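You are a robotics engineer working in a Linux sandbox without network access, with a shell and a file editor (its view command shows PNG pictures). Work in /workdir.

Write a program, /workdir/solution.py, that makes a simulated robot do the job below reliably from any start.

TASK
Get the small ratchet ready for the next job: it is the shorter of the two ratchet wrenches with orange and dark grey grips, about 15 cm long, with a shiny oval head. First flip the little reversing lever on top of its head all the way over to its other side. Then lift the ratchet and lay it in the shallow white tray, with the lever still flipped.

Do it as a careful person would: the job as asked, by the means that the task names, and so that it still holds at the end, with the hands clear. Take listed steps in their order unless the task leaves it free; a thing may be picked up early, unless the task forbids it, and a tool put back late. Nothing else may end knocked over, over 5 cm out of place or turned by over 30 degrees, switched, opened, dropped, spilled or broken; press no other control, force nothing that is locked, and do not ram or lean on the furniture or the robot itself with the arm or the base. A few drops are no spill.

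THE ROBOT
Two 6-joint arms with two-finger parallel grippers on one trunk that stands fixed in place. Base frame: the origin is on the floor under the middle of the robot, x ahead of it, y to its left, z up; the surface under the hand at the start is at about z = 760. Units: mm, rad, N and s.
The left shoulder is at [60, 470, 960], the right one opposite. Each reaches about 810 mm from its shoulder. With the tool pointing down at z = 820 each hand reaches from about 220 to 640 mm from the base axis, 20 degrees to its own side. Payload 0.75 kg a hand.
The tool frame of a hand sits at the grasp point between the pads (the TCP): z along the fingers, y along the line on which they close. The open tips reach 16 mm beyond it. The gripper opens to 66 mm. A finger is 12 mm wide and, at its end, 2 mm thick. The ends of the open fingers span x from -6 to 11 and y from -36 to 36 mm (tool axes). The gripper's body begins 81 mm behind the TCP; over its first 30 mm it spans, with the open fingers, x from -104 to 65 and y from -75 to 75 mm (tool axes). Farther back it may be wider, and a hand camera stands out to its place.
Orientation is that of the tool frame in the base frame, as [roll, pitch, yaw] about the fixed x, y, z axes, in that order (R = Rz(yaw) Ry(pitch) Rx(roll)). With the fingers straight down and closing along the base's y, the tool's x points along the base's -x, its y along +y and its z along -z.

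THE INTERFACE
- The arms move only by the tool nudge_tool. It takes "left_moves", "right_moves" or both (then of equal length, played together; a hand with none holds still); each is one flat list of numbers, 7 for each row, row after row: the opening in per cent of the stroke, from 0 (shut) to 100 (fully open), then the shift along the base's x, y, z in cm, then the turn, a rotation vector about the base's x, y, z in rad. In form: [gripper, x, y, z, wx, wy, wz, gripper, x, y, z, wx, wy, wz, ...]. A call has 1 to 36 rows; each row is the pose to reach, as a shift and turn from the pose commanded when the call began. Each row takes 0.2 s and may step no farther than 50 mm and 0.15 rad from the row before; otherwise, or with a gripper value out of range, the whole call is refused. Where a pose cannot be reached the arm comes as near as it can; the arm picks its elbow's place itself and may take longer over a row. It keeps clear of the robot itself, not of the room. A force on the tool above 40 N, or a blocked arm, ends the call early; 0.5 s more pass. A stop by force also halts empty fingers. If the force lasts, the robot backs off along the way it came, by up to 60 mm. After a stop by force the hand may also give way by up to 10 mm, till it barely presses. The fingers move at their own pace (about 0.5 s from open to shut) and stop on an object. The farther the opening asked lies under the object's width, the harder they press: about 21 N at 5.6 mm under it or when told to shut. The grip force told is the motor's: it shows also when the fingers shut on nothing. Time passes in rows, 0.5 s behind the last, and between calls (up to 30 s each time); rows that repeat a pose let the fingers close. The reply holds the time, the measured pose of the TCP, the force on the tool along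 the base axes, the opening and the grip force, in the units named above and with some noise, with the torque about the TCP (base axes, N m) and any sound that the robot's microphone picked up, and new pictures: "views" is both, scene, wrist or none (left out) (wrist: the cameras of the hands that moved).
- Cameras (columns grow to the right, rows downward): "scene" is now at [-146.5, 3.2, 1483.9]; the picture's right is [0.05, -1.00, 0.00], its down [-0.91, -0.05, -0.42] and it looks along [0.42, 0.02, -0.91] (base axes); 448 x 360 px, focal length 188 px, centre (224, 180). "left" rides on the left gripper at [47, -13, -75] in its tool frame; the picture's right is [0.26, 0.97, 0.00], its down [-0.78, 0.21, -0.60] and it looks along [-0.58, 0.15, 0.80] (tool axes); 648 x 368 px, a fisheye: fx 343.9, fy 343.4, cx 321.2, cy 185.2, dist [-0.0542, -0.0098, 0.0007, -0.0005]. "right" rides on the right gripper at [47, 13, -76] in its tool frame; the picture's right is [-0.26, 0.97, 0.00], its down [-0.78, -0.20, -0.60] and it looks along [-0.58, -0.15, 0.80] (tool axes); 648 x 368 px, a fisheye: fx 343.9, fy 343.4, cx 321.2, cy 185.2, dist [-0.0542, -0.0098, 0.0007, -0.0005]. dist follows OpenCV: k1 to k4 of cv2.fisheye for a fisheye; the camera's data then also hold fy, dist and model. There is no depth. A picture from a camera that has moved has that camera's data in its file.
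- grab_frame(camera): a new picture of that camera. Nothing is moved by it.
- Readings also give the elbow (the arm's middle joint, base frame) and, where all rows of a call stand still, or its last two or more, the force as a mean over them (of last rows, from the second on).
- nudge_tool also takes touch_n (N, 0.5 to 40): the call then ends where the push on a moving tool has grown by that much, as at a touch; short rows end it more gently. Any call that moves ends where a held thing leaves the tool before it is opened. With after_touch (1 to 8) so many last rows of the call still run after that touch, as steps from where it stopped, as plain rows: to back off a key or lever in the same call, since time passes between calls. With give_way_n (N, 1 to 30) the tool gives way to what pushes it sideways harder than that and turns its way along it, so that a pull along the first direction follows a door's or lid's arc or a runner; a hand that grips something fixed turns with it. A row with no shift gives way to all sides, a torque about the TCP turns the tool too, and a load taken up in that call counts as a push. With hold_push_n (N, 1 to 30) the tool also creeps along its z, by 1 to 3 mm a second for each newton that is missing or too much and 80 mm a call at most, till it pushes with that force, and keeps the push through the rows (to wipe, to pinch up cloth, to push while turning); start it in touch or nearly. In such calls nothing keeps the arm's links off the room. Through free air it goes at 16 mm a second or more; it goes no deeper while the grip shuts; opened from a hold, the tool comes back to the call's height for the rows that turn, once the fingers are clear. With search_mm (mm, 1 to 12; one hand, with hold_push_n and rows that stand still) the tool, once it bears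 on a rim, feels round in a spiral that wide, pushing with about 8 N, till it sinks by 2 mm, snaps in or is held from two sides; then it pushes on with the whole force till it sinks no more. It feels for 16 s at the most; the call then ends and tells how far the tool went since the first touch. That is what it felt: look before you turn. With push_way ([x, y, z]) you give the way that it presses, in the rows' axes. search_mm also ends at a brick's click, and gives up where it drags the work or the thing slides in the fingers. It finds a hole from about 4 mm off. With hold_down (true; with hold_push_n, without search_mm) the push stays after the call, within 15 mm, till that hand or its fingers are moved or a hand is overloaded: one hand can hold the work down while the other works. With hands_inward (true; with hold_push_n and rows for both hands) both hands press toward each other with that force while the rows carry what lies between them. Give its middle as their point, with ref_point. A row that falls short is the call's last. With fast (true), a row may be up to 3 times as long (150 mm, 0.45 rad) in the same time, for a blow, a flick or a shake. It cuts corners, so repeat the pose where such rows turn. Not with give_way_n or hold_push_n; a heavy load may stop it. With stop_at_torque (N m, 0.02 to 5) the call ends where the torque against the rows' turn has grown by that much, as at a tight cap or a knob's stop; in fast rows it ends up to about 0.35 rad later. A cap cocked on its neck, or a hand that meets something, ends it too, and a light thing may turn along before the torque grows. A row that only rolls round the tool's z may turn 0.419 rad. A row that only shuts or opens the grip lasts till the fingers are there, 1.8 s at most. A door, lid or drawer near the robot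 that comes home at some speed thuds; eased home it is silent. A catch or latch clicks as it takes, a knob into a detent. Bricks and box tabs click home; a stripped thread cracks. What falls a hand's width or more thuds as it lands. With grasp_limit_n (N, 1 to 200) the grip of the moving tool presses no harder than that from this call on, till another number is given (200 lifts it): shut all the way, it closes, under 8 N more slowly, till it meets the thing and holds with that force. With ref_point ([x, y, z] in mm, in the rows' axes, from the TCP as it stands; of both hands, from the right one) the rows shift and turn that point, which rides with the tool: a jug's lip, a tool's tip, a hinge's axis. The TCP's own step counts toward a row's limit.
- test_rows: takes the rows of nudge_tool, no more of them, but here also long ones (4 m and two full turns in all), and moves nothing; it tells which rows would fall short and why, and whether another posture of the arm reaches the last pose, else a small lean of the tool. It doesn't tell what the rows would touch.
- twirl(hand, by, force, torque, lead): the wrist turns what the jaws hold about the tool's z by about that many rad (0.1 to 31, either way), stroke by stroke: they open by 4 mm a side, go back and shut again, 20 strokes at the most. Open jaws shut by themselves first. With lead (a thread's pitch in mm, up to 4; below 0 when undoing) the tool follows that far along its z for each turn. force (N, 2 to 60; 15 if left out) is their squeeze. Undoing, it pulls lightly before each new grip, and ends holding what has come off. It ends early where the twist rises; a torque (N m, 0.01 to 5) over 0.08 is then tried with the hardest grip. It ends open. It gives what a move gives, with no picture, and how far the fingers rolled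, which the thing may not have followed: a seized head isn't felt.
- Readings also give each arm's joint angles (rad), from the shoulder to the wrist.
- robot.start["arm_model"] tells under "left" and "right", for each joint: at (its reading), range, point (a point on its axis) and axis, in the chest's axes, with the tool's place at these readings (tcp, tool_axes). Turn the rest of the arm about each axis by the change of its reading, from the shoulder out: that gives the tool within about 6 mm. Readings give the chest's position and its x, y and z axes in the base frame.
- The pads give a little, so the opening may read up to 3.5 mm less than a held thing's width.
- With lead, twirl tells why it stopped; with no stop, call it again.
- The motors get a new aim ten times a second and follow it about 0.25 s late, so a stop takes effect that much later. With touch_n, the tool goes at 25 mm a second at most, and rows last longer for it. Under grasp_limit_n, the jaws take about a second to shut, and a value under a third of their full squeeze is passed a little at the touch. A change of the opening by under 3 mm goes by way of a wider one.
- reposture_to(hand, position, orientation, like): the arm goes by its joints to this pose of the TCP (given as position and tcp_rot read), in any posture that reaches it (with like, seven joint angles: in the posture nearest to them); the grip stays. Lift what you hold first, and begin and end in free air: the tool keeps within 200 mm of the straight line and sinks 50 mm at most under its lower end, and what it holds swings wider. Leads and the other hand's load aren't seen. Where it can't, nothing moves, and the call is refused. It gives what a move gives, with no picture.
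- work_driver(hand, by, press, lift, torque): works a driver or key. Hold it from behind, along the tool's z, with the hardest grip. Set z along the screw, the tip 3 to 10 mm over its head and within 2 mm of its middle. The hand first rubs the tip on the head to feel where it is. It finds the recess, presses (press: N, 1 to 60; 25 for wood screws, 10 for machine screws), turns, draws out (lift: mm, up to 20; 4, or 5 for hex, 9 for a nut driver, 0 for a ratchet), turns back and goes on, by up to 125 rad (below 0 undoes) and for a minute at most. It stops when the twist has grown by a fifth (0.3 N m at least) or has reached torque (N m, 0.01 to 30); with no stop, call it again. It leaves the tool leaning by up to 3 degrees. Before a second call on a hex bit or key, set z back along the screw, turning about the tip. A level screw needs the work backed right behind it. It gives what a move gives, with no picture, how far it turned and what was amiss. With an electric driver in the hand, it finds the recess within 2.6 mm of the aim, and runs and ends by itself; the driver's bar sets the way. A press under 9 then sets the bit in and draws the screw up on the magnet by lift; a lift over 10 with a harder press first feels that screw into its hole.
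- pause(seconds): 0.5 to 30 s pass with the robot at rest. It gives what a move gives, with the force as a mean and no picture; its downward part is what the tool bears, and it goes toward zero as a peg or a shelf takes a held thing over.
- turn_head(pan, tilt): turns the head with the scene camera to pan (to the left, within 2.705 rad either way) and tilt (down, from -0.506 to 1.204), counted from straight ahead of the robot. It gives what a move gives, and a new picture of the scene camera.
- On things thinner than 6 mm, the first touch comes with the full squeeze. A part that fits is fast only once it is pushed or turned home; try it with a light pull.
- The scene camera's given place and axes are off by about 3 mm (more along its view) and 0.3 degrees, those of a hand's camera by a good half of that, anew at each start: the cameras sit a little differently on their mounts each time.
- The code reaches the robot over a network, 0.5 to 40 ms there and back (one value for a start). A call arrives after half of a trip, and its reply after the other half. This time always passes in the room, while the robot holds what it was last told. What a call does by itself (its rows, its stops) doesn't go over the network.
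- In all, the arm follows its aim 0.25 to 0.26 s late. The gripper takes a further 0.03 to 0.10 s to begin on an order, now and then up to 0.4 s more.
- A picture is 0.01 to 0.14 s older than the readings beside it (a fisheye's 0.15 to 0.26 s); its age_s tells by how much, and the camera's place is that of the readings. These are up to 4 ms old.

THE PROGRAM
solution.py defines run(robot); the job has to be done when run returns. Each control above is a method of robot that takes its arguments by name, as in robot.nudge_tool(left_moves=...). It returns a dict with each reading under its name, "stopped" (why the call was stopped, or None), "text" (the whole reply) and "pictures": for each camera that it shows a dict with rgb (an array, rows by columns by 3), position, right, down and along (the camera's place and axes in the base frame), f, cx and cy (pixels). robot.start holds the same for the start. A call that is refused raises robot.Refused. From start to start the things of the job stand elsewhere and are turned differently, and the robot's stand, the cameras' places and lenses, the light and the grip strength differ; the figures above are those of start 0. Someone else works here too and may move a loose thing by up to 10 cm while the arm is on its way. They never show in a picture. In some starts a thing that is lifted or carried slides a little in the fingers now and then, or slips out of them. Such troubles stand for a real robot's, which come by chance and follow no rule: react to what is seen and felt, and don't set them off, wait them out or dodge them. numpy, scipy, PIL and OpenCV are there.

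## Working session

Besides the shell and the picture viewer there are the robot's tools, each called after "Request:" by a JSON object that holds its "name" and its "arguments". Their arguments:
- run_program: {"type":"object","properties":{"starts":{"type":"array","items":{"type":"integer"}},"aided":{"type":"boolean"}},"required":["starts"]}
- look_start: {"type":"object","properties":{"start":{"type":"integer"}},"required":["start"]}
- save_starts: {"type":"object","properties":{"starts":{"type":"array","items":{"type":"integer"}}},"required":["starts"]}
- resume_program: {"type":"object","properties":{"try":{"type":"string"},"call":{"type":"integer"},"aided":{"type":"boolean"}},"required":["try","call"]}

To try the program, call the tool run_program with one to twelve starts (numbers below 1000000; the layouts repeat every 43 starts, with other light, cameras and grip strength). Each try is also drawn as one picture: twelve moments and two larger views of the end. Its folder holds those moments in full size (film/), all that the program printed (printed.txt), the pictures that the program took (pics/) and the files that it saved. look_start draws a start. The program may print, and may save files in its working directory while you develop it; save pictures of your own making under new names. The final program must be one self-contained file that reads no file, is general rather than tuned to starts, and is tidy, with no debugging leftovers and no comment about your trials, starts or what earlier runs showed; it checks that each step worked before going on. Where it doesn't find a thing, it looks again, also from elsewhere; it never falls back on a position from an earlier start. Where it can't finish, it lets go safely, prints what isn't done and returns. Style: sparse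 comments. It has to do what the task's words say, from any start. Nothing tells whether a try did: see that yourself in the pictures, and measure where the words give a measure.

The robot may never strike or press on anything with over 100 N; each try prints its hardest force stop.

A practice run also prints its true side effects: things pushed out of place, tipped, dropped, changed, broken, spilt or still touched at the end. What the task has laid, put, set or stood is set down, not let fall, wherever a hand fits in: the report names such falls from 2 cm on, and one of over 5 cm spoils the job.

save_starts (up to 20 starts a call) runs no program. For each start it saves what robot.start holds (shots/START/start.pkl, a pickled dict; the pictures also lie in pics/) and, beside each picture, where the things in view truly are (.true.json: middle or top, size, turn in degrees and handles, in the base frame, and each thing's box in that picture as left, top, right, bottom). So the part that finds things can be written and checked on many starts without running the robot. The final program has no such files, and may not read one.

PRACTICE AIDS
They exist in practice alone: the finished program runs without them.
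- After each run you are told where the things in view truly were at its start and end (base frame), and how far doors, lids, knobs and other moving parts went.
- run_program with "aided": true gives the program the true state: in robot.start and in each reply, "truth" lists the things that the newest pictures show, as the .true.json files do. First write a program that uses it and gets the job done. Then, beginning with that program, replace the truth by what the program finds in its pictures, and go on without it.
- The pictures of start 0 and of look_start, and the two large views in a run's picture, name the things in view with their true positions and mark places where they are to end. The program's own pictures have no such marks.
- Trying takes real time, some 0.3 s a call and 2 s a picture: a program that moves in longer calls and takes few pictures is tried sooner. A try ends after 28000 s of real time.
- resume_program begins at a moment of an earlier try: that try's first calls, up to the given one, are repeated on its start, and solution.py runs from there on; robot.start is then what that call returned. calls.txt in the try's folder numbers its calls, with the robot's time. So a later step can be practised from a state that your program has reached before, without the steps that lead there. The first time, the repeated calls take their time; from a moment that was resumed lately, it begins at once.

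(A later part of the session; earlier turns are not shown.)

```bash
cd /workdir/dev; cat vis.py
```

```text
# ---------------------------------------------------------------- fitting tools

def sample(img, uv):
    return ndi.map_coordinates(img, [uv[..., 1], uv[..., 0]], order=1, mode='nearest')


def soft(d):
    return 0.5 - 0.5 * np.tanh(d)


def tame(r, scale):
    return r / (1 + (r / scale) ** 2) ** 0.25


def fit_pose(residual, pose, about, spread, prior=None, rounds=12):
    """Damped Gauss-Newton on a pose; spread says how far it may lie from the prior, in the prior's axes."""
    prior = prior or pose
    about, steps = np.array(about, float), np.array([0.15, 0.15, 0.15, 0.015, 0.008, 0.008])

    def moved(pose, d):
        R = pose[1] @ rv(d[3:])
        return pose[0] + pose[1] @ (about + d[:3]) - R @ about, R

    def cost(pose):
        p, R = join(inverse(prior), pose)
        return np.r_[residual(pose), np.r_[p + R @ about - about, logr(R)] / spread]

    r, damp = cost(pose), 1e-3
    for _ in range(rounds):
        J = np.array([cost(moved(pose, e)) - cost(moved(pose, -e)) for e in np.diag(steps)]).T / 2
        H = J.T @ J
        for _ in range(6):
            d = -np.linalg.solve(H + damp * np.diag(np.diag(H) + 1e-9), J.T @ r)
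            trial = moved(pose, d * steps)
            r1 = cost(trial)
            if r1 @ r1 < r @ r:
                pose, r, damp = trial, r1, damp / 4
                break
            damp *= 8
        else:
            break
        if np.abs(d).max() < 0.15:
            break
    return pose


# ---------------------------------------------------------------- the hand's own fingers

# Tool frame, with y counted outward from the finger's inner face.
TIP = np.array([8.5, 0, 16])
FINGER_EDGES = np.array([[[8.5, 0.1, 16], [-1.5, 0.1, 16]],
                         [[-1.5, 0.1, 16], [-14.3, 3.6, -20]],
                         [[8.5, 1.3, 16], [10.8, 9.4, 1.3]]])
FINGER_HULLS = ([[10, -1, 17], [10, 3, 17], [-3, -1, 17], [-32, -1, -55], [17, -1, -30], [17, 30, -30], [-32, 35, -55]],
                [[22, -1, -26], [22, 32, -26], [26, -1, -50], [26, 36, -50], [-20, -1, -60], [-20, 40, -60]])


def shadow(cam, hulls):
    """The pixels that these convex bodies cover."""
    mask = np.zeros(cam.rgb.shape[:2], 'u1')
    for P in hulls:
        uv = cam.project((P[:, None] + P[None]).reshape(-1, 3) / 2)
        cv2.fillConvexPoly(mask, cv2.convexHull(np.round(uv).astype('i4')), 1)
    return mask > 0


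def finger_mask(cam, width):
    return shadow(cam, [(np.array(hull) + [0, width / 2, 0]) * [1, side, 1] for hull in FINGER_HULLS for side in (-1, 1)])


def finger_score(cam, width, shifts, blur):
    """How well the fingers' outline fits the picture, for each shift of the camera on its mount."""
    gy, gx = np.gradient(np.sqrt(cv2.GaussianBlur(cam.rgb.astype('f4').mean(2), (0, 0), blur) + 5))
    t = np.linspace(0.15, 0.85, 10)[:, None]
    scores = []
    for side in (-1, 1):
        for k, (a, b) in enumerate(FINGER_EDGES):
            if k < 2 and width / 2 - side * cam.p[1] < 6:
                continue
            P = (a + t * (b - a) + [0, width / 2, 0]) * [1, side, 1]
            uv = cam.project(P)
            n = np.gradient(uv, axis=0)[:, ::-1] * [1, -1]
            n /= np.linalg.norm(n, axis=1)[:, None]
            n *= np.sign(((uv - cam.project([3, side * (width / 2 + 3), 5])) * n).sum())
            U = uv + np.tensordot(shifts, np.array([cam.project(P - e) - uv for e in np.eye(3)]), 1)
            slope = (sample(gx, U) * n[:, 0] + sample(gy, U) * n[:, 1]) * blur
            scores.append(np.log1p(np.maximum(slope, 0) / 0.15).mean(1))
    return np.mean(scores, 0)


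def mount_shift(views):
    """Where the camera truly sits on its mount, from views (camera in the tool frame, opening) of the fingers."""
    best = np.zeros(3)
    for reach, step, blur in ((6, 0.5, 1.5), (1, 0.125, 0.8)):
        s = np.arange(-reach, reach + 0.01, step)
        shifts = best + grid(s, s, s * 1.5) @ views[0][0].R.T
        score = np.mean([finger_score(cam, width, shifts, blur) for cam, width in views], 0)
        best = shifts[np.argmax(score - 0.001 * (shifts ** 2).sum(1))]
    return best


# ---------------------------------------------------------------- the ratchet

# Ratchet frame: origin in the middle of the head, x toward the tail, z toward the socket; the lever is on -z.
SHANK = np.array([45., 0, 0])
MIDDLE = np.array([59.3, 0, 0])
ORANGE = np.array([82., 0, 0])
PIVOT = np.array([14.2, 0, -5.65])
SPINE = np.linspace([-12.7, 0, 0], [131.3, 0, 0], 7)
GRIP = np.linspace([61, 0, 0], [130, 0, 0], 24)
LEVER_ANGLES = np.arange(-30, 31, 2.5)
AXIS_HEIGHT = 11.


def orangeness(rgb):
    r, g, b = np.moveaxis(rgb.astype('f4'), -1, 0)
    return np.minimum(r - g, 1.8 * (g - b)) / (r + 35)


def grip_radius(x):
    return np.interp(x, [63, 68, 78, 92, 106, 118, 126, 131.3], [9.1, 9.7, 9.5, 10.3, 10.6, 9.0, 5.8, 2])


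def grip_paint(x, y, z):
    """Signed distance along the grip's surface to its orange collar, stripes and tail dots."""
    wide = 10 * np.arctan2(np.abs(y), np.abs(z)) - np.interp(x, [70, 105], [6.5, 7])
    paint = np.where(x < 85, -corner(-wide, 72 - x, 5.8), corner(wide, x - 106.4, 5.2))
    return np.minimum(paint, np.hypot(x - 124.5, y) - 4.3)


def grip_distance(origin, rays, pose):
    """For each ray, about how far it passes outside the orange."""
    o, d = (origin - pose[0]) @ pose[1], rays @ pose[1]
    side = np.maximum(np.hypot(d[:, 1], d[:, 2]), 0.1)
    t = (-(d[:, 1:] @ o[1:]) / side ** 2)[:, None] + np.linspace(-11.5, 11.5, 14) / side[:, None]
    x, y, z = (o[i] + t * d[:, i, None] for i in range(3))
    rho = np.hypot(y, z)
    solid = np.minimum(np.maximum(corner(rho - grip_radius(x), 60.8 - x, 3.8), x - 131.3), np.maximum(rho - 5.5, x - 63))
    low, n = solid.min(1), np.arange(len(solid))
    i = np.maximum((solid <= np.maximum(low, 0)[:, None]).argmax(1), 1)
    w = np.clip(solid[n, i] / np.minimum(solid[n, i] - solid[n, i - 1], -1e-6), 0, 1)
    x, y, z, rho = (v[n, i] * (1 - w) + v[n, i - 1] * w for v in (x, y, z, rho))
    shank = np.where(x < 63, np.maximum(60.8 - x, 0) - (rho - 5.5), -9)
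    return np.maximum(np.maximum(low, grip_paint(x, y, z)), shank)


def fit_grip(cam, pose, spread, margins=(14, 6), rounds=10):
    """Fits the grip to the orange in the picture; gives the pose and the overlap of the two (0 to 1)."""
    prior, size, orange = pose, cam.rgb.shape[1::-1], orangeness(cam.rgb)
    for margin in margins:
        box = cam.project(points(pose, grid([50, 80, 105, 135], [-11 - margin, 11 + margin], [-11, 11])))
        lo, hi = (np.clip(v, 0, size).astype(int) for v in (box.min(0) - 8, box.max(0) + 8))
        if (hi - lo).min() < 4:
            return pose, 0.
        stride = max(1, int(np.sqrt(np.prod(hi - lo) / (1200 if margin > 8 else 3500))))
        uv = grid(np.arange(lo[0], hi[0], stride), np.arange(lo[1], hi[1], stride))
        uv = uv[~cam.hidden[uv[:, 1], uv[:, 0]]]
        rays = cam.ray(uv)
        near = grip_distance(cam.p, rays, pose) < margin
        if near.sum() < 30:
            return pose, 0.
        rays, seen = rays[near], orange[uv[near, 1], uv[near, 0]]
        seen = np.clip((seen / max(np.percentile(seen, 95), 0.33) - 0.25) / 0.45, 0, 1)
        pixel = np.linalg.norm(points(pose, ORANGE) - cam.p) / cam.f[0]
        blur = 2. if margin > 8 else pixel * stride ** 0.5
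        pose = fit_pose(lambda at: tame(soft(grip_distance(cam.p, rays, at) / blur) - seen, 0.4),
                        pose, ORANGE, spread, prior, rounds)
    off = grip_distance(cam.p, rays, pose)
    agree = ((off < 0) & (seen > 0.5)).sum()
    differ = (((off < 0) != (seen > 0.5)) & (np.abs(off) > 0.3 + pixel / 2)).sum()
    return pose, agree / max(agree + differ, 40)


def orange_spots(cam, least, area):
    """The middles of the orange patches whose area on the table (mm2) could be that of the grip."""
    labels, _ = ndi.label(orangeness(cam.rgb) > least, np.ones((3, 3)))
    spots = []
    for k, box in enumerate(ndi.find_objects(labels), 1):
        uv = np.argwhere(labels[box] == k)[:, ::-1] + [box[1].start, box[0].start]
        middle = cam.on_plane(uv.mean(0), TABLE + AXIS_HEIGHT + 6)
        if area[0] < len(uv) * (np.linalg.norm(middle - cam.p) / cam.f[0]) ** 2 < area[1] and len(uv) > 2:
            spots.append(middle)
    return spots


def roll_of(pose):
    return np.arctan2(pose[1][2, 1], pose[1][2, 2])


def guess_poses(cam, spot):
    """The likeliest poses, each with another heading, of a lying ratchet whose orange shows at the spot."""
    mm, view = 1.5, unit(cam.p - spot)
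    s = np.arange(-50, 51) * mm
    orange = sample(orangeness(cam.rgb), cam.project(spot + grid(s, s, [0]))).reshape(len(s), -1)
    orange = np.clip((orange / max(np.percentile(orange[35:66, 35:66], 95), 0.33) - 0.25) / 0.45, 0, 1).astype('f4')
    x, a = grid(np.arange(61, 130.), np.arange(60) * np.pi / 30).T
    normal = np.column_stack([0 * x, np.sin(a), np.cos(a)])
    P = normal * grip_radius(x)[:, None] + x[:, None] * [1, 0, 0]
    normal, P = (v[grip_paint(*P.T) < -0.4] for v in (normal, P))
    options = []
    for yaw, roll in grid(np.arange(48) * np.pi / 24, np.arange(7) * np.pi / 7):
        R = rv(UP * yaw) @ rv([roll, 0, 0])
        p = spot - R @ ORANGE + view * (TABLE + AXIS_HEIGHT - spot[2]) / view[2]
        rays = points((p, R), P[normal @ (view @ R) > 0.1]) - cam.p
        flat = (cam.p - spot)[:2] + rays[:, :2] * (spot[2] - cam.p[2]) / rays[:, 2:]
        drawn = np.zeros((77, 77), 'f4')
        drawn[tuple(np.clip(np.round(flat / mm).astype(int) + 38, 0, 76).T)] = 1
        gain = cv2.matchTemplate(orange, drawn, cv2.TM_CCORR) - 0.45 * drawn.sum()
        i, j = np.unravel_index(gain.argmax(), gain.shape)
        options.append((gain[i, j], (p + [(i - 12) * mm, (j - 12) * mm, 0], R)))
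    best = []
    for _, pose in sorted(options, key=lambda o: -o[0]):
        if len(best) < 3 and all(pose[1][:, 0] @ other[1][:, 0] < 0.8 for other in best):
            best.append(pose)
    return best


def find_ratchet(cam, near, reach):
    """The small ratchet on the table, in a hand camera's picture, or None. Other orange tools fit worse."""
    spots = [s for s in orange_spots(cam, 0.27, (110, 1600)) if np.linalg.norm((s - near)[:2]) < reach]
    found = []
    for spot in sorted(spots, key=lambda s: np.linalg.norm(s - near))[:3]:
        tries = [fit_grip(cam, pose, [12, 12, 12, 1, 0.1, 0.2], (14,), 5) for pose in guess_poses(cam, spot)]
        for pose, _ in sorted(tries, key=lambda t: -t[1])[:2]:
            pose, overlap = fit_grip(cam, pose, [12, 12, 12, 1, 0.05, 0.1])
            height = points(pose, ORANGE)[2] - TABLE - AXIS_HEIGHT
            lying = abs(height) < 15 + 0.1 * (cam.p[2] - TABLE) and abs(pose[1][2, 0]) < 0.35
            dbg('  spot', spot, 'overlap %.2f height %.0f pitch %.2f seen %.2f' % (overlap, height, pose[1][2, 0], cam.shows(points(pose, GRIP)).mean()))
            if overlap > 0.86 and lying and cam.shows(points(pose, GRIP)).mean() > 0.75:
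                found.append((overlap, pose))
        if any(overlap > 0.92 for overlap, _ in found):
            break
    if not found:
        return None
    p, R = max(found, key=lambda f: f[0])[1]
    # The grip looks alike from both faces. The socket rests pointing up or, lying on its side, a little downward.
    if R[2, 2] < -0.5 or 0 < R[2, 2] < 0.5:
        R = R * [1, -1, -1]
    return p, R


# ---------------------------------------------------------------- the plate on the head and its lever

def plate_marks(x, y, blur=0.5):
    """Darkness of the ring round the release button, the two screw holes and the lever's hub."""
    return (soft((np.abs(np.hypot(x, y) - 5.73) - 0.67) / blur) + soft((np.hypot(x - 9.24, np.abs(y) - 6.79) - 1.29) / blur)
            + soft((np.hypot(x - PIVOT[0], y) - 2.98) / blur))


def plate_used(x, y):
    """The part of the plate that neither button nor lever hides from a camera beyond the head."""
    ring, hub = np.hypot(x, y), np.hypot(x - PIVOT[0], y)
    return (((ring > np.where(x < -1, 4.5, 5.7)) & (ring < 8.2)) | (np.hypot(x - 9.24, np.abs(y) - 6.79) < 2.5)
            | ((hub > 2.2) & (hub < 4.7) & (x < 13.5)))


def log_grey(cam):
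    return np.log(cam.rgb.astype('f4').mean(2) + 15)


def search_plate(cam, pose, reach):
    """The best place, distance and turn for the plate's marks near the given pose."""
    mm = 0.4
    s = np.arange(-reach - 20, reach + 20, mm)
    P = points(pose, np.stack([*np.meshgrid(s + 4, s), np.full((len(s), len(s)), PIVOT[2])], -1))
    flat = sample(log_grey(cam), cam.project(P))
    flat = (flat - cv2.GaussianBlur(flat, (0, 0), 3 / mm)).astype('f4')
    u, v = np.meshgrid(np.arange(-40, 41) * mm, np.arange(-30, 31) * mm)
    best, sizes = (-1,), 4 if reach > 12 else 2
    for size in 1.05 ** np.arange(-sizes, sizes + 1):
        for turn in np.arange(1 - sizes, sizes) * 0.08:
            x, y = (u * np.cos(turn) + v * np.sin(turn)) / size + 4, (v * np.cos(turn) - u * np.sin(turn)) / size
            used, marks = plate_used(x, y).astype('f4'), plate_marks(x, y, 0.6)
            marks = ((marks[used > 0].mean() - marks) * used).astype('f4')
            fit, mean, square = (cv2.matchTemplate(a, b, cv2.TM_CCORR) for a, b in ((flat, marks), (flat, used), (flat ** 2, used)))
            match = fit / np.linalg.norm(marks) / np.sqrt(np.maximum(square - mean ** 2 / used.sum(), 0) + 1)
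            j, i = np.unravel_index(match.argmax(), match.shape)
            best = max(best, (match[j, i], size, turn, j, i))
    _, size, turn, j, i = best
    R = pose[1] @ rv([0, 0, turn])
    return cam.p + (P[j + 30, i + 40] - cam.p) / size - R @ [4, 0, PIVOT[2]], R


def find_plate(cam, pose, reach):
    """The ratchet's pose from the marks on its plate, and their correlation with the picture."""
    xy = grid(np.arange(-8.5, 15, 0.35), np.arange(-9.5, 9.51, 0.35))
    x, y = xy[plate_used(*xy.T)].T
    P = np.column_stack([x, y, np.full(len(x), PIVOT[2])])
    shade = np.linalg.qr(np.column_stack([x ** 0, x, y, x * x, x * y, y * y]))[0]
    marks, grey = plate_marks(x, y), log_grey(cam)
    marks -= shade @ (shade.T @ marks)

    def seen(at):
        v = sample(grey, cam.project(points(at, P)))
        v -= shade @ (shade.T @ v)
        return -v * (np.linalg.norm(marks) / (np.linalg.norm(v) + 1e-6))

    pose = fit_pose(lambda at: tame(seen(at) - marks, 0.3), search_plate(cam, pose, reach), [9, 0, PIVOT[2]],
                    [20, 20, 20, 0.1, 0.1, 0.1])
    return pose, seen(pose) @ marks / (marks @ marks)


def lever_votes(cam, pose):
    """For each of the lever's angles (toward the ratchet's +y), how well the picture's edges run along such a blade."""
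    colours = [np.log(c.astype('f4') + 15) for c in np.moveaxis(cam.rgb, -1, 0)]
    along, across, votes = np.arange(1, 8.5, 0.4), np.arange(-2, 2.01, 0.25), []
    for angle in np.radians(LEVER_ANGLES):
        uv = cam.project(points(pose, PIVOT + grid(along, across, [-2.5]) @ rv([0, 0, angle]).T))
        strip = np.stack([sample(c, uv) for c in colours], -1).reshape(len(along), len(across), 3)
        a, b = (np.linalg.norm(g, axis=-1) for g in np.gradient(strip, 0.4, 0.25, axis=(0, 1)))
        votes.append(((b - a) / (np.hypot(a, b) + 0.1)).mean())
    return np.array(votes)


# ---------------------------------------------------------------- the tray

def paleness(cam):
    """How much each pixel looks like the white tray."""
    rgb = cv2.GaussianBlur(cam.rgb.astype('f4'), (0, 0), 0.7 if cam.k is None else 2.5)
    r, g, b = np.moveaxis(rgb, -1, 0)
    tint = np.maximum(np.abs((2 * g - r - b) / (r + g + b + 1) - 0.01), (r - b) / (r + g + b + 1) - 0.07)
    return soft((tint - 0.085) / 0.025) * soft((62 - rgb.mean(2)) / 12)


def tray_distance(origin, rays, pose):
    o, d = (origin - pose[0]) @ pose[1], rays @ pose[1]
    far = []
    for z, half in ((0, (95, 55)), (-11, (92, 52)), (-21, (89, 49))):
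        xy = o[:2] + d[:, :2] * ((z - o[2]) / np.minimum(d[:, 2], -0.05))[:, None]
        far.append(corner(*(np.abs(xy) - half).T, 10))
    return np.min(far, 0)


def find_tray(cam, near, reach):
    """The pose of the tray's rim (x along its length) in a picture in the base frame, or None."""
    mm, pale, known = 3., paleness(cam), ~cam.hidden
    s = np.arange(-reach - 135, reach + 136, mm)
    P = np.stack([*np.meshgrid(near[0] + s, near[1] + s), np.full((len(s), len(s)), RIM)], -1)
    uv = cam.project(P).astype('f4')
    weight = cv2.remap(known.astype('f4'), uv, None, cv2.INTER_LINEAR)
    flat = (2 * cv2.remap(pale, uv, None, cv2.INTER_LINEAR) - 1) * weight
    u, v = np.meshgrid(*[np.arange(-45, 46) * mm] * 2)
    best = (-9,)
    for yaw in np.arange(0, np.pi, np.pi / 45):
        c, n = np.cos(yaw), np.sin(yaw)
        d = corner(np.abs(c * u + n * v) - 95, np.abs(c * v - n * u) - 55, 10)
        bands = [(b / b.sum()).astype('f4') for b in (d < -2, (d > 4) & (d < 22))]
        inner, outer = (cv2.matchTemplate(flat, b, cv2.TM_CCORR) / (cv2.matchTemplate(weight, b, cv2.TM_CCORR) + 0.05)
                        for b in bands)
        j, i = np.unravel_index((inner - outer).argmax(), inner.shape)
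        best = max(best, (inner[j, i] - outer[j, i], yaw, j, i))
    match, yaw, j, i = best
    dbg('tray match %.2f' % match)
    if match < 1.1:
        return None
    pose = prior = P[j + 45, i + 45], rv([0, 0, yaw])
    uv = grid(*(np.arange(0, n, 1 if cam.k is None else 4) for n in pale.shape[::-1]))
    uv = uv[known[uv[:, 1], uv[:, 0]]]
    rays, seen = cam.ray(uv), pale[uv[:, 1], uv[:, 0]]
    spread = [20, 20, 0.2, 0.001, 0.001, 0.2] if cam.k is None else [10, 10, 4, 0.015, 0.015, 0.1]
    for margin, blur in ((25, 5), (12, 2.5)):
        band = np.abs(tray_distance(cam.p, rays, pose)) < margin
        pose = fit_pose(lambda at: tame(soft(tray_distance(cam.p, rays[band], at) / blur) - seen[band], 0.3),
                        pose, np.zeros(3), spread, prior)
    return pose


def table_edge(cam):
    """How far ahead of the robot the green cloth begins."""
    x, y = np.arange(100, 500, 3.), np.arange(-400, 401, 10.)
    uv = cam.project(grid(x, y, [TABLE]))
    r, g, b = (sample(c.astype('f4'), uv).reshape(len(x), -1) for c in np.moveaxis(cam.rgb, -1, 0))
    green = ndi.uniform_filter((2 * g - r - b) / (r + g + b + 60), (3, 5)) > 0.09
    return np.median(x[green.argmax(0)][green.any(0)]) if green.any() else x[-1]
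```

```bash
cd /workdir/dev; cat arm.py dev.py
```

```text
# ---------------------------------------------------------------- the arms

BITE = np.array([0, 0, 5.])
GRIPPER = np.vstack([grid([-104, 75], [-80, 80], [-70, -140]), [[0, 0, -260], [0, 0, 16]]])


def hand_roll(held):
    """How far the held ratchet's socket points away from the wrist."""
    return np.arctan2(held[1][1, 2], -held[1][2, 2])


def between_pads(held):
    R = frame(held[1][:, 2], held[1][:, 0] * [1, 0, 1])
    return points(held, SHANK) * [1, 0, 1] - R @ SHANK, R


class Body:
    """The robot, its latest readings and its two arms."""

    def __init__(self, robot):
        self.robot, self.reading, self.sounds = robot, robot.start, []
        self.arms = [Arm(self, side) for side in ('left', 'right')]

    def act(self, control, **arguments):
        self.reading = getattr(self.robot, control)(**arguments)
        self.sounds += re.findall(r'\w+', str(self.reading.get('heard', '')))
        for arm in self.arms:
            if arm.held and arm.width < 5:
                arm.held = None
                raise Trouble('the ratchet has slipped out of the fingers')

    def other(self, arm):
        return self.arms[arm is self.arms[0]]

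    def nearest(self, place):
        return min(self.arms, key=lambda arm: arm.distance(place))

    def holder(self):
        return next((arm for arm in self.arms if arm.held), None)


class Arm:
    def __init__(self, body, side):
        self.body, self.side = body, side
        self.kin = Kin(body.reading, side)
        self.opening = STROKE
        self.held = self.view = None
        self.mount = Cam(body.reading['pictures'][side]).within(*self.pose)
        self.shift = np.zeros(3)
        self.reserve = 28.

    def read(self, name):
        return np.array(self.body.reading[self.side + '_' + name])

    @property
    def pose(self):
        return self.read('position'), Rot.from_euler('xyz', self.read('tcp_rot')).as_matrix()

    @property
    def q(self):
        return self.read('joint angles')[Kin.USED]

    @property
    def width(self):
        return float(self.read('gripper_width'))

    def distance(self, place):
        return np.linalg.norm(place[:2] - self.kin.shoulder[:2])

    def outline(self):
        """Convex bodies that enclose the gripper and what it holds."""
        bodies = [GRIPPER] + ([points(self.held, grid([-15, 135], [-11, 11], [-11, 11]))] if self.held else [])
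        return [points(self.pose, P) for P in bodies]

    def rows(self, steps, **options):
        """Plays (shift, turn) rows and tells whether they were stopped."""
        rows = [float(v) for d, w in steps for v in (self.opening / STROKE * 100, *(np.asarray(d) / 10), *w)]
        self.body.act('nudge_tool', **{self.side + '_moves': rows}, **options)
        return bool(self.body.reading['stopped'])

    def blocked(self):
        """Near full stretch the joints' friction reads as a large force, so later poses keep the arm more bent."""
        if self.kin.spare(self.pose) < 60:
            self.reserve = min(self.reserve + 10, 60)
        return Trouble('the %s hand was stopped' % self.side)

    def by(self, shift, turn=(0, 0, 0), step=25., **options):
        shift, turn = np.asarray(shift, float), np.asarray(turn, float)
        n = int(np.clip(np.ceil(max(np.linalg.norm(shift) / step, np.linalg.norm(turn) / 0.12)), 1, 35))
        return self.rows([(shift * min(i, n) / n, turn * min(i, n) / n) for i in range(1, n + 2)], **options)

    def go(self, pose, tries=2, within=2.5, step=15.):
        """A short straight move; a second try takes up what the soft joints left."""
        for _ in range(tries):
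            p, R = self.pose
            shift, turn = pose[0] - p, logr(pose[1] @ R.T)
            if np.linalg.norm(shift) < within and np.linalg.norm(turn) < 0.03:
                return
            if self.by(shift, turn, step):
                raise self.blocked()

    def travel(self, pose):
        """A long straight move; the hand turns as its joints would, so that none runs into a stop."""
        q0, q1, p0 = self.q, self.kin.ik(pose), self.pose[0]

        def path(n):
            return [(p0 + t * (pose[0] - p0), self.kin.fk(q0 + t * (q1 - q0))[1]) for t in np.linspace(0, 1, n + 1)]

        rough = path(12)
        turning = max(np.linalg.norm(logr(a[1] @ b[1].T)) for a, b in zip(rough, rough[1:]))
        way = path(int(max(np.linalg.norm(pose[0] - p0) / 30, 12 * turning / 0.125)) + 1)
        for i in range(0, len(way) - 1, 22):
            (p, R), *part = way[i:i + 23]
            if self.rows([(at - p, logr(axes @ R.T)) for at, axes in part + part[-1:]]):
                raise self.blocked()

    def creep(self, point, target):
        """Brings a point of the tool to a near target, if it can by waist and wrist alone; the other joints stick."""
        free = [0, 3, 4, 5]
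        for _ in range(4):
            error, q = target - points(self.pose, point), self.q
            if np.linalg.norm(error) < 0.5:
                return
            J = self.kin.jacobian(q)[:, free]
            J[:3] += np.cross(J[3:].T, self.pose[1] @ point).T
            step = np.zeros(6)
            step[free] = np.linalg.lstsq(J * np.repeat([1, 15], 3)[:, None], np.r_[error, 0, 0, 0], rcond=None)[0]
            (p0, R0), (p1, R1) = self.kin.fk(q), self.kin.fk(q + step)
            easy = np.abs(step).max() < 0.25 and self.kin.margin(q + step) > 0.05
            if self.by(*((p1 - p0, logr(R1 @ R0.T)) if easy else (error,)), step=5):
                raise self.blocked()

    def touch_down(self, floor):
        """Lowers the hand till it touches, which it should do at about this height. Friction can feign a touch."""
        stalls = 0
        for _ in range(12):
            before = self.pose[0][2]
            touched = self.by(-UP * (max(before - floor, 0) + 25), step=5, touch_n=8 + 3 * stalls)
            height = self.pose[0][2]
            stalls = stalls + 1 if height > before - 2 else 0
            dbg('touch', touched, 'left %.1f' % (height - floor), self.read('ft_force'))
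            if touched and height < floor + (11 if stalls > 1 else 5):
                return
            if stalls > 3 or height < floor - 30:
                break
        raise Trouble('the %s hand does not come down where it should' % self.side)

    def drawn_in(self, p, R):
        """This pose, shifted toward the shoulder as far as it takes to keep the arm bent."""
        return p - level(self.kin.wrist((p, R))) * max(self.reserve - self.kin.spare((p, R)), 0), R

    def back_out(self, way):
        p, R = self.pose
        self.by(self.drawn_in(p - way * R[:, 2], R)[0] - p, step=15)

    def rise(self, height):
        p, R = self.pose
        if p[2] < height - 10:
            self.go(self.drawn_in(np.r_[p[:2], height], R), within=12)

    def grip(self, opening):
        self.opening = float(opening)
        self.rows([(np.zeros(3), np.zeros(3))] * 2)

    def aim(self, place, R, offset, wrist=None):
        """The pose with axes near R that has the place at this offset in the tool frame.

        It leans outward as far as the reach asks, and stays on the same side of the wrist's stop as the given angle.
        """
        outward = np.cross(level(place - self.kin.shoulder), UP)
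        for lean in np.arange(0, 0.6, 0.02):
            axes = rv(outward * lean) @ R
            pose = place - axes @ offset, axes
            if self.kin.spare(pose) > self.reserve + np.clip((pose[0][2] - RIM - 20) / 4, 0, 20):
                break
        q = self.kin.ik(pose)[5]
        near = q if wrist is None else wrist + (q - wrist + np.pi) % (2 * np.pi) - np.pi
        return pose[0], axes @ rv([0, 0, self.kin.way * (np.clip(near, self.kin.lo[5] + 0.1, self.kin.hi[5] - 0.1) - q)])

    def park(self):
        self.rise(TABLE + 110)
        x, z = (410, TABLE + 140) if self.held else (330, TABLE + 260)
        pose = np.array([x, 0.72 * self.kin.shoulder[1], z]), frame(-UP, np.array([-1., 0, 0]))
        posture = self.kin.ik(pose)
        if np.abs(self.q - posture).max() > 0.1:
            self.travel(pose)
        if np.abs(self.q - posture).max() > 0.4:
            self.body.act('reposture_to', hand=self.side, position=pose[0].tolist(), orientation=[np.pi, 0, np.pi],
                          like=np.insert(posture, 2, 0).tolist())

    def look(self):
        """A new picture, with the camera placed in the base frame as this arm reads it."""
        cam = Cam(self.body.robot.grab_frame(camera=self.side)['pictures'][self.side])
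        cam.p, cam.R = self.mount.p + self.shift, self.mount.R
        cam.hidden = finger_mask(cam, self.width)
        cam.p, cam.R = join(self.pose, (cam.p, cam.R))
        keep('look', self, cam)
        self.view = cam
        return cam

    def calibrate(self):
        """Finds the camera's true place on the hand from pictures of the fingers against the table."""
        views = [(self.mount, STROKE)]
        for opening in (30, 50):
            self.grip(opening)
            cam = copy.copy(self.look())
            cam.p, cam.R = self.mount.p, self.mount.R
            views.append((cam, opening))
        self.shift = mount_shift(views)
        dbg('calibrate', self.side, self.shift @ self.mount.R, *[(mount_shift([v]) - self.shift) @ self.mount.R for v in views])

    def grasp_pose(self, ratchet, back=(0, 0, 0), wrist=None):
        """From above; over a ratchet on its side the hand leans toward the socket, which leaves the lever free."""
        tail, roll = level(ratchet[1][:, 0]), roll_of(ratchet)
        lean = np.sign(roll) * np.clip(abs(roll) - 1.35, 0, 0.42)
        return self.aim(points(ratchet, SHANK), rv(tail * lean) @ frame(-UP, tail), BITE + back, wrist)

    def check_grasp(self):
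        """Measures how the ratchet sits in the fingers."""
        cam, shank, best = self.look(), points(self.held, SHANK), (0.75, self.held)
        for droop in (0, -0.3, 0.3, -0.6, 0.6):
            R = rv([0, droop, 0]) @ self.held[1]
            ratchet, overlap = fit_grip(cam, join(self.pose, (shank - R @ SHANK, R)), [6, 2, 4, 0.15, 0.1, 0.05])
            truth('held %.2f' % overlap, self, ratchet)
            if overlap > best[0]:
                best = overlap, join(inverse(self.pose), ratchet)
            if overlap > 0.92:
                break
        self.held = best[1]

    def carrying(self, point, place, tail, lean=0.):
        """The tool pose that has the held ratchet level, with a point of it at the place."""
        R = rv(tail * lean) @ frame(tail, -UP) @ frame(self.held[1][:, 0], UP).T
        return place - R @ points(self.held, point), R

    def put_down(self, floor, opening):
        """Lowers the ratchet till it rests, lets go, and gives its pose."""
        self.touch_down(floor)
        ratchet, self.held = join(self.pose, self.held), None
        truth('down', self, ratchet, True)
        self.grip(opening)
        self.back_out(45)
        self.rise(TABLE + 75)
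        return ratchet


import pickle, time, traceback
np.set_printoptions(precision=1, suppress=True, linewidth=170)
LOG = []
SPY = None
def dbg(*a):
    if SPY.n >= len(SPY.old) - 1: OUT('[%d]' % SPY.n, *a, file=DBG, flush=True)
OUT, DBG = print, open('dbg.txt', 'w')
def print(*a):
    OUT('[%d]' % SPY.n, *a); dbg(*a)
def pack(r): return dict(r, pictures={k: dict(p, rgb=cv2.imencode('.png', np.asarray(p['rgb']))[1]) for k, p in (r.get('pictures') or {}).items()})
def unpack(r): return dict(r, pictures={k: dict(p, rgb=cv2.imdecode(p['rgb'], 1)) for k, p in r['pictures'].items()})
class Spy:
    def __init__(s, robot):
        s.r = robot; s.start = robot.start; s.Refused = robot.Refused; s.truth = robot.start.get('truth', []); s.n = 0; s.last = robot.start; s.replies = [pack(robot.start)]; s.old = []
        if RESUME:
            import glob
            s.old = pickle.load(open(glob.glob('/workdir/runs/%s*/replies.pkl' % RESUME[0])[0], 'rb'))[:RESUME[1] + 1]
            s.replies = s.old[:1]; s.start = unpack(s.old[0])
    def __getattr__(s, name):
        def call(**kw):
            s.n += 1
            if s.n < len(s.old):
                assert s.old[s.n]['name'] == name, (s.n, name)
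                r = unpack(s.old[s.n])
            else: r = getattr(s.r, name)(**kw)
            s.replies.append(dict(pack(r), name=name))
            if 'truth' in r and r.get('pictures'): s.truth = r['truth']
            if 'left_position' in r: s.last = r
            if r['stopped'] and 'touch_n' not in kw: dbg('   STOP', r['stopped'])
            for l in r['text'].split('\n'):
                if any(w in l.lower() for w in ('out of reach', 'heard', 'short')): dbg('   >', l[:200])
            return r
        return call
    def thing(s, name):
        for x in s.truth:
            if x['name'] == name: return x
        return {}
def keep(kind, arm, cam):
    LOG.append(dict(kind=kind, n=SPY.n, cam=dict(cam.__dict__), truth=SPY.truth, side=arm and arm.side, tool=arm and arm.pose, width=arm and arm.width, held=arm and arm.held, opening=arm and arm.opening))
def truth(tag, arm, ratchet, blind=False):
    local = join(inverse(arm.pose), ratchet)
    if not blind: LOG[-1].update(tag=tag, pose=ratchet)
    dbg(tag, arm.side, 'shank in tool', points(local, SHANK), 'X', local[1][:, 0] * 57.3, 'roll %.0f' % np.degrees(roll_of(ratchet)), 'at', points(ratchet, SHANK), 'true', SPY.thing('small ratchet').get('centre'), 'lever', SPY.thing('small ratchet reverse lever').get('now'))
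def plate(tag, arm, ratchet):
    LOG[-1].update(tag=tag, pose=ratchet, now=SPY.thing('small ratchet reverse lever').get('now'))
    t = join(inverse(ratchet), arm.pose)
    dbg(tag, 'corner', (points(t, TIP + [0, arm.opening / 2, 0]) - PIVOT) * [1, 1, -1], 'tilt', t[1][:2, 2] * 57.3, 'w', arm.width, 'lever', LOG[-1]['now'], 'at', points(ratchet, PIVOT))
def tray_truth(tray):
    LOG[-1].update(tag='tray', pose=tray)
    dbg('tray', tray[0], 'yaw %.1f' % np.degrees(np.arctan2(tray[1][1, 0], tray[1][0, 0])), 'true', [x['centre'] for x in SPY.truth if x['name'] == 'spares tray' and 'centre' in x])
real_run = run
def run(robot):
    global SPY
    SPY = Spy(robot)
    try: real_run(SPY)
    except Exception: print(traceback.format_exc()[-1500:])
    finally:
        for e in LOG:
            e['cam']['rgb'] = cv2.imencode('.png', e['cam']['rgb'])[1]; e['cam']['hidden'] = np.packbits(e['cam']['hidden'])
        pickle.dump(SPY.replies, open('replies.pkl', 'wb')); pickle.dump(LOG, open('log.pkl', 'wb')); print('end t', SPY.last['t'], 'calls', SPY.n, 'pictures', len(LOG))
```

```bash
cd /workdir/dev; cat job.py
```

```text
# ---------------------------------------------------------------- flipping the lever

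class Flip:
    """One hand holds the ratchet in the air; a finger of the other pushes the lever over as its gripper closes."""
    OPENING = 36.
    GAP = 9.
    LEVER_ARM = 5.5
    AXES = frame([np.tan(0.33), 0, 1], np.array([-1., 0, 0]))

    def __init__(self, holder, flipper):
        self.holder, self.flipper = holder, flipper
        self.ratchet, self.votes = None, 0

    @staticmethod
    def finger(side, opening):
        """The corner of the fingertip that pushes a lever standing on this side, in the tool frame."""
        return TIP - [0, side * opening / 2, 0]

    @classmethod
    def stance(cls, ratchet, height, side=0):
        """The tool pose with that corner this high over the plate; from afar it stays back, to keep the plate in view."""
        x = cls.LEVER_ARM - 1.15 * np.clip(height - 14, 0, 52)
        return join(ratchet, (PIVOT + [x, side * cls.GAP, -height] - cls.AXES @ cls.finger(side, cls.OPENING), cls.AXES))

    def stages(self, place):
        """Poses of the ratchet at this place in which the free hand gets at the lever, the easiest first."""
        options, way = [], np.sign(self.flipper.kin.shoulder[1])
        for azimuth, slope, spin in grid([-0.35, 0, 0.35], np.arange(0, 1.1, 0.22), np.arange(24) * np.pi / 12):
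            normal = np.array([np.sin(azimuth) * np.cos(slope), way * np.cos(azimuth) * np.cos(slope), np.sin(slope)])
            R = frame(-normal, UP) @ rv([0, 0, spin])
            ratchet = place - R @ SHANK, R
            poses = [(self.holder, join(ratchet, inverse(self.holder.held)))]
            poses += [(self.flipper, self.stance(ratchet, height)) for height in (0, 130)]
            ease = min(min(arm.kin.ease(pose), (points(pose, GRIPPER)[:, 2].min() - RIM - 20) / 50) for arm, pose in poses)
            sweep = abs(np.cross(UP, self.flipper.kin.wrist(poses[1][1])) @ normal) / 500
            options.append((min(ease, sweep), ratchet))
        dbg('stage ease %.2f' % max(o[0] for o in options))
        return [ratchet for ease, ratchet in sorted(options, key=lambda o: -o[0]) if ease > 0.1]

    def see(self, reach):
        """Updates the ratchet's pose and the votes on the lever's angle from a new picture."""
        cam = self.flipper.look()
        found, match = find_plate(cam, self.ratchet, reach)
        if match < 0.85 and reach < 40:
            found, match = max((found, match), find_plate(cam, self.ratchet, 40), key=lambda f: f[1])
        plate('plate %.2f angle %.0f' % (match, LEVER_ANGLES[lever_votes(cam, found).argmax()]), self.flipper, found)
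        if not match > 0.75:
            raise Trouble('the lever is not in sight')
        self.votes = self.votes + lever_votes(cam, found)
        old, new = (points(pose, PIVOT) - cam.p for pose in (self.ratchet, found))
        if reach > 12 or np.linalg.norm(new - old) > 8:
            self.ratchet = found
        else:
            depth = np.interp(match, [0.75, 0.9], [np.linalg.norm(old), np.linalg.norm(new)])
            R = rv(0.4 * logr(found[1] @ self.ratchet[1].T)) @ self.ratchet[1]
            self.ratchet = cam.p + depth * unit(new) - R @ PIVOT, R

    def angle(self):
        """The lever's angle in degrees, from all pictures since it was last touched; its stops are at 25 either way."""
        return LEVER_ANGLES[np.argmax(self.votes)]

    def fingertip(self, side):
        """Where the pushing corner is: along the ratchet from the pivot, out to this side, and over the plate."""
        tip = points(self.flipper.pose, self.finger(side, self.flipper.opening))
        return (points(inverse(self.ratchet), tip) - PIVOT) * [1, side, -1]

    def creep(self, side, out, height):
        goal = points(self.ratchet, PIVOT + [self.LEVER_ARM, side * out, -height])
        self.flipper.creep(self.finger(side, self.flipper.opening), goal)

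    def approach(self, stage):
        """Brings the two hands together and tells on which side the lever stands."""
        holder, flipper = self.holder, self.flipper
        holder.rise(TABLE + 130)
        holder.travel(join(stage, inverse(holder.held)))
        holder.go(join(stage, inverse(holder.held)), within=6)
        holder.check_grasp()
        self.ratchet = join(holder.pose, holder.held)
        flipper.opening = self.OPENING
        flipper.travel(self.stance(self.ratchet, 140))
        for height, reach in ((70, 60), (42, 15), (23, 15)):
            flipper.go(self.stance(self.ratchet, height), within=height / 10, step=10)
            self.see(reach)
        return 1 if self.angle() > 0 else -1

    def line_up(self, side, height):
        """Sets the fingertip beside the lever's blade, this high over the plate."""
        self.flipper.go(self.stance(self.ratchet, 13, side), step=10)
        self.see(10)
        for over in (6, height, height, height, height):
            self.creep(side, self.GAP, over)
            self.see(6)
            miss = np.abs(self.fingertip(side) - [self.LEVER_ARM, self.GAP, height])
            if (miss < [1.5, 2, 0.9]).all():
                return
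        if (miss > [2.5, 3, 1.6]).any():
            raise Trouble('the fingertip does not come to the lever')

    def push(self, side, height):
        """Pushes the lever away from this side, and tells whether it is at its far stop."""
        self.line_up(side, height)
        gap, was_over = self.fingertip(side)[1], side * self.angle() < -19
        sounds = self.flipper.body.sounds = []
        for beyond in (2, 4.5):
            clicked = 'click' in sounds
            self.flipper.grip(self.OPENING - 2 * (gap + beyond))
        self.see(6)
        # The arms give way, so the push goes on in small steps till one has followed the lever's click.
        for _ in range(5):
            along, out, _ = self.fingertip(side)
            if clicked or was_over or along > 9 or not -2.5 < out < 4:
                break
            clicked = 'click' in sounds
            self.creep(side, out - 2.5, height)
            self.see(6)
        _, out, over = self.fingertip(side)
        self.flipper.grip(self.OPENING)
        self.flipper.go(self.stance(self.ratchet, 26, side), within=5, step=10)
        self.votes = 0
        self.see(15)
        dbg('pushed', sounds, was_over, 'out %.1f over %.1f angle %.0f' % (out, over, self.angle()))
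        return side * self.angle() < 0 and ('click' in sounds or (was_over and out < 1 and over < 2))

    def finish(self, side):
        if not any(self.push(side, height) for height in (-0.7, -1.6, 0.3, -0.7)):
            raise Trouble('the lever has not gone over')
        self.flipper.go(self.stance(self.ratchet, 140), 1, step=25)
        self.flipper.park()


# ---------------------------------------------------------------- the job

class Job:
    def __init__(self, robot):
        self.robot, self.body = robot, Body(robot)
        self.tray = self.edge = self.first_side = self.put = None
        self.flipped = self.laid = False
        self.tried_stages, self.searches = [], 0

    def survey(self):
        """Finds the tray and the table's edge with the head's camera, and gives its picture."""
        for pan in np.roll([0, 0.3, -0.3], -self.searches):
            cam = Cam(self.robot.turn_head(pan=float(pan), tilt=1.1)['pictures']['scene'])
            cam.hidden = shadow(cam, [body for arm in self.body.arms for body in arm.outline()])
            keep('scene', None, cam)
            tray = find_tray(cam, np.array([430, 0]), 420)
            if tray:
                self.tray, self.edge = tray, table_edge(cam)
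                tray_truth(self.tray)
                return cam
        raise Trouble('the tray is not in sight')

    def placer(self):
        return self.body.nearest(self.tray[0])

    def overlook(self, arm, place):
        """Looks down at a place from high above and gives the ratchet's pose there, or None."""
        turn = rv(UP * (0, 0.5, -0.5)[self.searches % 3])
        arm.opening = STROKE
        arm.rise(TABLE + 110)
        arm.travel(arm.aim(place, turn @ frame(-UP, level(arm.kin.shoulder - place)), np.array([-60, 0, 195])))
        return find_ratchet(arm.look(), place, 150)

    def likely_places(self, scene):
        """Where the ratchet was put, the orange spots from near to far, and after a vain search the table's whole front."""
        spots = [(s[0] + doubt, s) for least, doubt in ((0.28, 0), (0.2, 50)) for s in orange_spots(scene, least, (70, 2000))]
        places = [points(self.put, ORANGE)] if self.put else []
        places += [s for _, s in sorted(spots, key=lambda s: s[0]) if -10 < s[0] - self.edge < 300 + 50 * min(self.searches, 2)]
        if self.searches:
            places += list(grid(self.edge + np.array([60, 150, 240]), [0, 130, -130, 260, -260], [TABLE + AXIS_HEIGHT]))
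        dbg('places', self.edge, *places[:6])
        return [p for p in places if self.body.nearest(p).distance(p) < 720 and abs(p[1]) < 450]

    def find(self, scene):
        """Gives an arm that has the ratchet in view, and the ratchet's pose."""
        tried = []
        for place in self.likely_places(scene):
            if all(np.linalg.norm(place - t) > 35 for t in tried):
                tried.append(place)
                arm = self.placer() if self.placer().distance(place) < 590 else self.body.nearest(place)
                self.body.other(arm).park()
                ratchet = self.overlook(arm, place)
                if ratchet:
                    return arm, ratchet
        self.searches += 1
        raise Trouble('the ratchet is not in sight')

    def pick(self, arm, ratchet):
        """Takes the ratchet by its shank, with the grip on the camera's side, and lifts it."""
        for _ in range(4):
            wrist = arm.kin.ik(arm.grasp_pose(ratchet))[5]
            arm.travel(arm.grasp_pose(ratchet, [-65, 0, 60], wrist))
            expected, ratchet = ratchet, find_ratchet(arm.look(), points(ratchet, ORANGE), 130)
            if not ratchet:
                raise Trouble('the ratchet is not where it was seen')
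            truth('mid', arm, ratchet)
            if np.abs(points(ratchet, SPINE) - points(expected, SPINE)).max() < 30:
                break
        else:
            raise Trouble('the views of the ratchet disagree')
        on_side, wrist = abs(roll_of(ratchet)) > 1.4, arm.q[5]
        arm.opening = 26. if on_side else 34.
        arm.go(arm.grasp_pose(ratchet, [-20, 0, 30], wrist))
        ratchet, overlap = fit_grip(arm.look(), ratchet, [5, 5, 4, 0.05, 0.02, 0.03])
        truth('near %.2f' % overlap, arm, ratchet)
        if overlap < 0.86:
            raise Trouble('the ratchet is not where it was seen')
        p, R = arm.grasp_pose(ratchet, wrist=wrist)
        arm.go((p + 14 * UP, R))
        self.flipped, self.laid, self.put, self.tried_stages = False, False, None, []
        for _ in range(3):
            arm.touch_down(p[2])
            miss = (p - arm.pose[0]) * [1, 1, 0]
            dbg('miss', miss @ R)
            if (np.abs(miss @ R[:, :2]) < [4.5, arm.opening / 2 - 10]).all():
                break
            arm.go((arm.pose[0] + miss + 10 * UP, R), within=3)
        if on_side:
            arm.grip(15)
            arm.touch_down(p[2])
        arm.grip(0)
        dbg('width', arm.width)
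        if not 7 < arm.width < 14:
            raise Trouble('the fingers missed the shank')
        arm.held = between_pads(join(inverse(arm.pose), ratchet))
        arm.rise(TABLE + 75)
        arm.check_grasp()

    def tray_pose(self, arm, heading=None):
        """The tool pose for laying the ratchet down in the tray, in the way round that is easier for the arm.

        The hand leans so that the ratchet settles where its weight doesn't push the lever back.
        """
        roll = hand_roll(arm.held)
        way = np.sign(roll - 0.17 * (self.first_side or 0))
        lean = way * np.clip(0.96 - way * roll, 0, 0.42)
        tails = [end * level(self.tray[1][:, 0]) for end in (1, -1)]
        if heading is not None:
            tails = [max(tails, key=heading.dot)]
        middle = self.tray[0] - UP * (RIM - TABLE - 3 - AXIS_HEIGHT)
        aside = way * np.interp(abs(roll + lean), [1, 1.6], [4, 18])
        poses = [arm.carrying(MIDDLE, middle + aside * np.cross(UP, tail), tail, lean) for tail in tails]
        return max(poses, key=lambda pose: min(arm.kin.spare(pose), 30) - 30 * max(abs(arm.kin.ik(pose)[5]) - 1.8, 0))

    def table_pose(self, giver, taker):
        """Where to put the ratchet down, clear of tray and edge, so that the taker reaches it."""
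        options = []
        for x, y, yaw in grid(self.edge + np.arange(40, 230, 18), np.arange(-126, 127, 18), np.arange(12) * np.pi / 6):
            place, tail = np.array([x, y, TABLE + AXIS_HEIGHT]), np.array([np.cos(yaw), np.sin(yaw), 0])
            if giver.distance(place) > 650 or taker.distance(place) > 630:
                continue
            spine = place + (SPINE - SHANK)[:, :1] * tail
            room = min(corner(*(np.abs(points(inverse(self.tray), spine)[:, :2]) - [95, 55]).T, 10).min() - 10,
                       spine[:, 0].min() - self.edge, self.edge + 290 - spine[:, 0].max())
            pose = giver.carrying(SHANK, place, tail)
            if room > 20 and giver.kin.ease(pose) > 0.16:
                wrist = abs(taker.kin.ik((place, frame(-UP, tail)))[5])
                cost = (max(60 - room, 0) + 0.7 * max(taker.distance(place) - 560, 0) + max(40 - giver.kin.spare(pose), 0)
                        + 40 * max(wrist - 2.3, 0) + 2 * abs(giver.kin.ik(pose)[5] - giver.q[5]))
                options.append((cost, pose))
        if not options:
            raise Trouble('there is no free place for the ratchet on the table')
        dbg('relay cost %.0f' % min(options, key=lambda o: o[0])[0])
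        return min(options, key=lambda o: o[0])[1]

    def set_on_table(self, giver, taker):
        p, R = self.table_pose(giver, taker)
        giver.rise(TABLE + 75)
        giver.travel((p + 65 * UP, R))
        giver.go((p + 40 * UP, R), within=5)
        self.put = giver.put_down(p[2], 32)
        giver.park()

    def relay(self, giver):
        """Passes the ratchet by way of the table to the hand nearest the tray, which may be the same one."""
        taker = self.placer()
        self.set_on_table(giver, taker)
        ratchet = self.overlook(taker, points(self.put, ORANGE))
        if not ratchet:
            raise Trouble('the ratchet is not where it was put')
        self.pick(taker, ratchet)

    def stage(self, holder):
        """A pose for flipping that has not been tried with this grasp, or None."""
        if abs(points(holder.held, SHANK)[0]) > 10 or abs(hand_roll(holder.held)) > 1.6 or len(self.tried_stages) > 1:
            return None
        place = np.array([np.clip(self.edge + 120, 340, 400), 0, TABLE + 150])
        for pose in Flip(holder, self.body.other(holder)).stages(place):
            if all(np.linalg.norm(logr(pose[1] @ R.T)) > 0.45 for R in self.tried_stages):
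                return pose

    def flip(self, holder, stage):
        self.tried_stages.append(stage[1])
        flip = Flip(holder, self.body.other(holder))
        side = flip.approach(stage)
        self.first_side = self.first_side or side
        flip.finish(self.first_side)
        self.flipped = True

    def serves(self, arm):
        return arm is self.placer() or arm.kin.spare(self.tray_pose(arm)) > arm.reserve - 10

    def lay(self, arm):
        """Hovers high enough for the head to see the tray once more, then lays the ratchet down in it."""
        p, R = self.tray_pose(arm)
        arm.travel(arm.aim(p + 150 * UP, R, np.zeros(3)))
        self.survey()
        if not self.serves(arm):
            raise Trouble('the tray is now out of reach')
        p, R = self.tray_pose(arm, R[:, 0])
        arm.travel(arm.aim(p + 70 * UP, R, np.zeros(3)))
        arm.check_grasp()
        p, R = arm.aim(*self.tray_pose(arm, R[:, 0]), np.zeros(3))
        arm.go((p + 40 * UP, R), 3)
        self.put, self.laid = arm.put_down(p[2], 24), True

    def in_tray(self, cam, ratchet):
        """Whether both ends of the ratchet lie within the tray, best judged in the one picture that shows both."""
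        tray, grip = find_tray(cam, self.tray[0], 30), points(ratchet, ORANGE)
        ends = points(ratchet, SPINE[::6]) + (grip - cam.p) * (RIM - 8 - grip[2]) / (grip[2] - cam.p[2])
        if not tray or abs(tray[1][:, 0] @ self.tray[1][:, 0]) < 0.985:
            tray = self.tray
            if np.abs(ends - points(self.put, SPINE[::6])).max() < 35:
                ends = points(self.put, SPINE[::6])
        dbg('in tray', tray is self.tray, points(inverse(tray), ends).ravel(), 'roll %.0f' % np.degrees(roll_of(ratchet)))
        return (np.abs(points(inverse(tray), ends)[:, :2]) < [95, 48]).all()

    def withdraw(self):
        """Parks both hands, the empty ones first."""
        for arm in sorted(self.body.arms, key=lambda arm: (bool(arm.held), -arm.opening)):
            if not arm.held and arm.pose[0][2] < TABLE + 200:
                arm.grip(max(arm.opening, 24))
                arm.back_out(70)
            arm.park()

    def work(self):
        """Goes on from the state that things are in, and tells whether the job is seen to be done."""
        self.withdraw()
        for arm in self.body.arms:
            if not arm.shift.any() and not arm.held:
                arm.calibrate()
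        scene = self.survey()
        if not self.body.holder():
            arm, ratchet = self.find(scene)
            if self.laid and self.in_tray(arm.view, ratchet):
                return True
            self.pick(arm, ratchet)
        for _ in range(3):
            holder = self.body.holder()
            if self.serves(holder):
                stage = not self.flipped and self.stage(holder)
                if stage:
                    self.flip(holder, stage)
                if self.flipped:
                    self.lay(holder)
                    return False
            self.relay(holder)
        raise Trouble('no grasp serves for both lever and tray')

    def attempt(self, step, *arguments):
        try:
            return step(*arguments)
        except (Trouble, self.robot.Refused) as trouble:
            print('Trouble:', trouble)

    def do(self):
        done = any(self.attempt(self.work) for _ in range(12))
        holder = self.body.holder()
        if holder:
            self.attempt(self.set_on_table, holder, holder)
        self.attempt(self.withdraw)
        if not done:
            print('Not done:', 'making sure that the ratchet lies in the tray' if self.laid else
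                  'laying the ratchet in the tray' if self.flipped else 'flipping the lever, laying the ratchet in the tray')


def run(robot):
    Job(robot).do()
```

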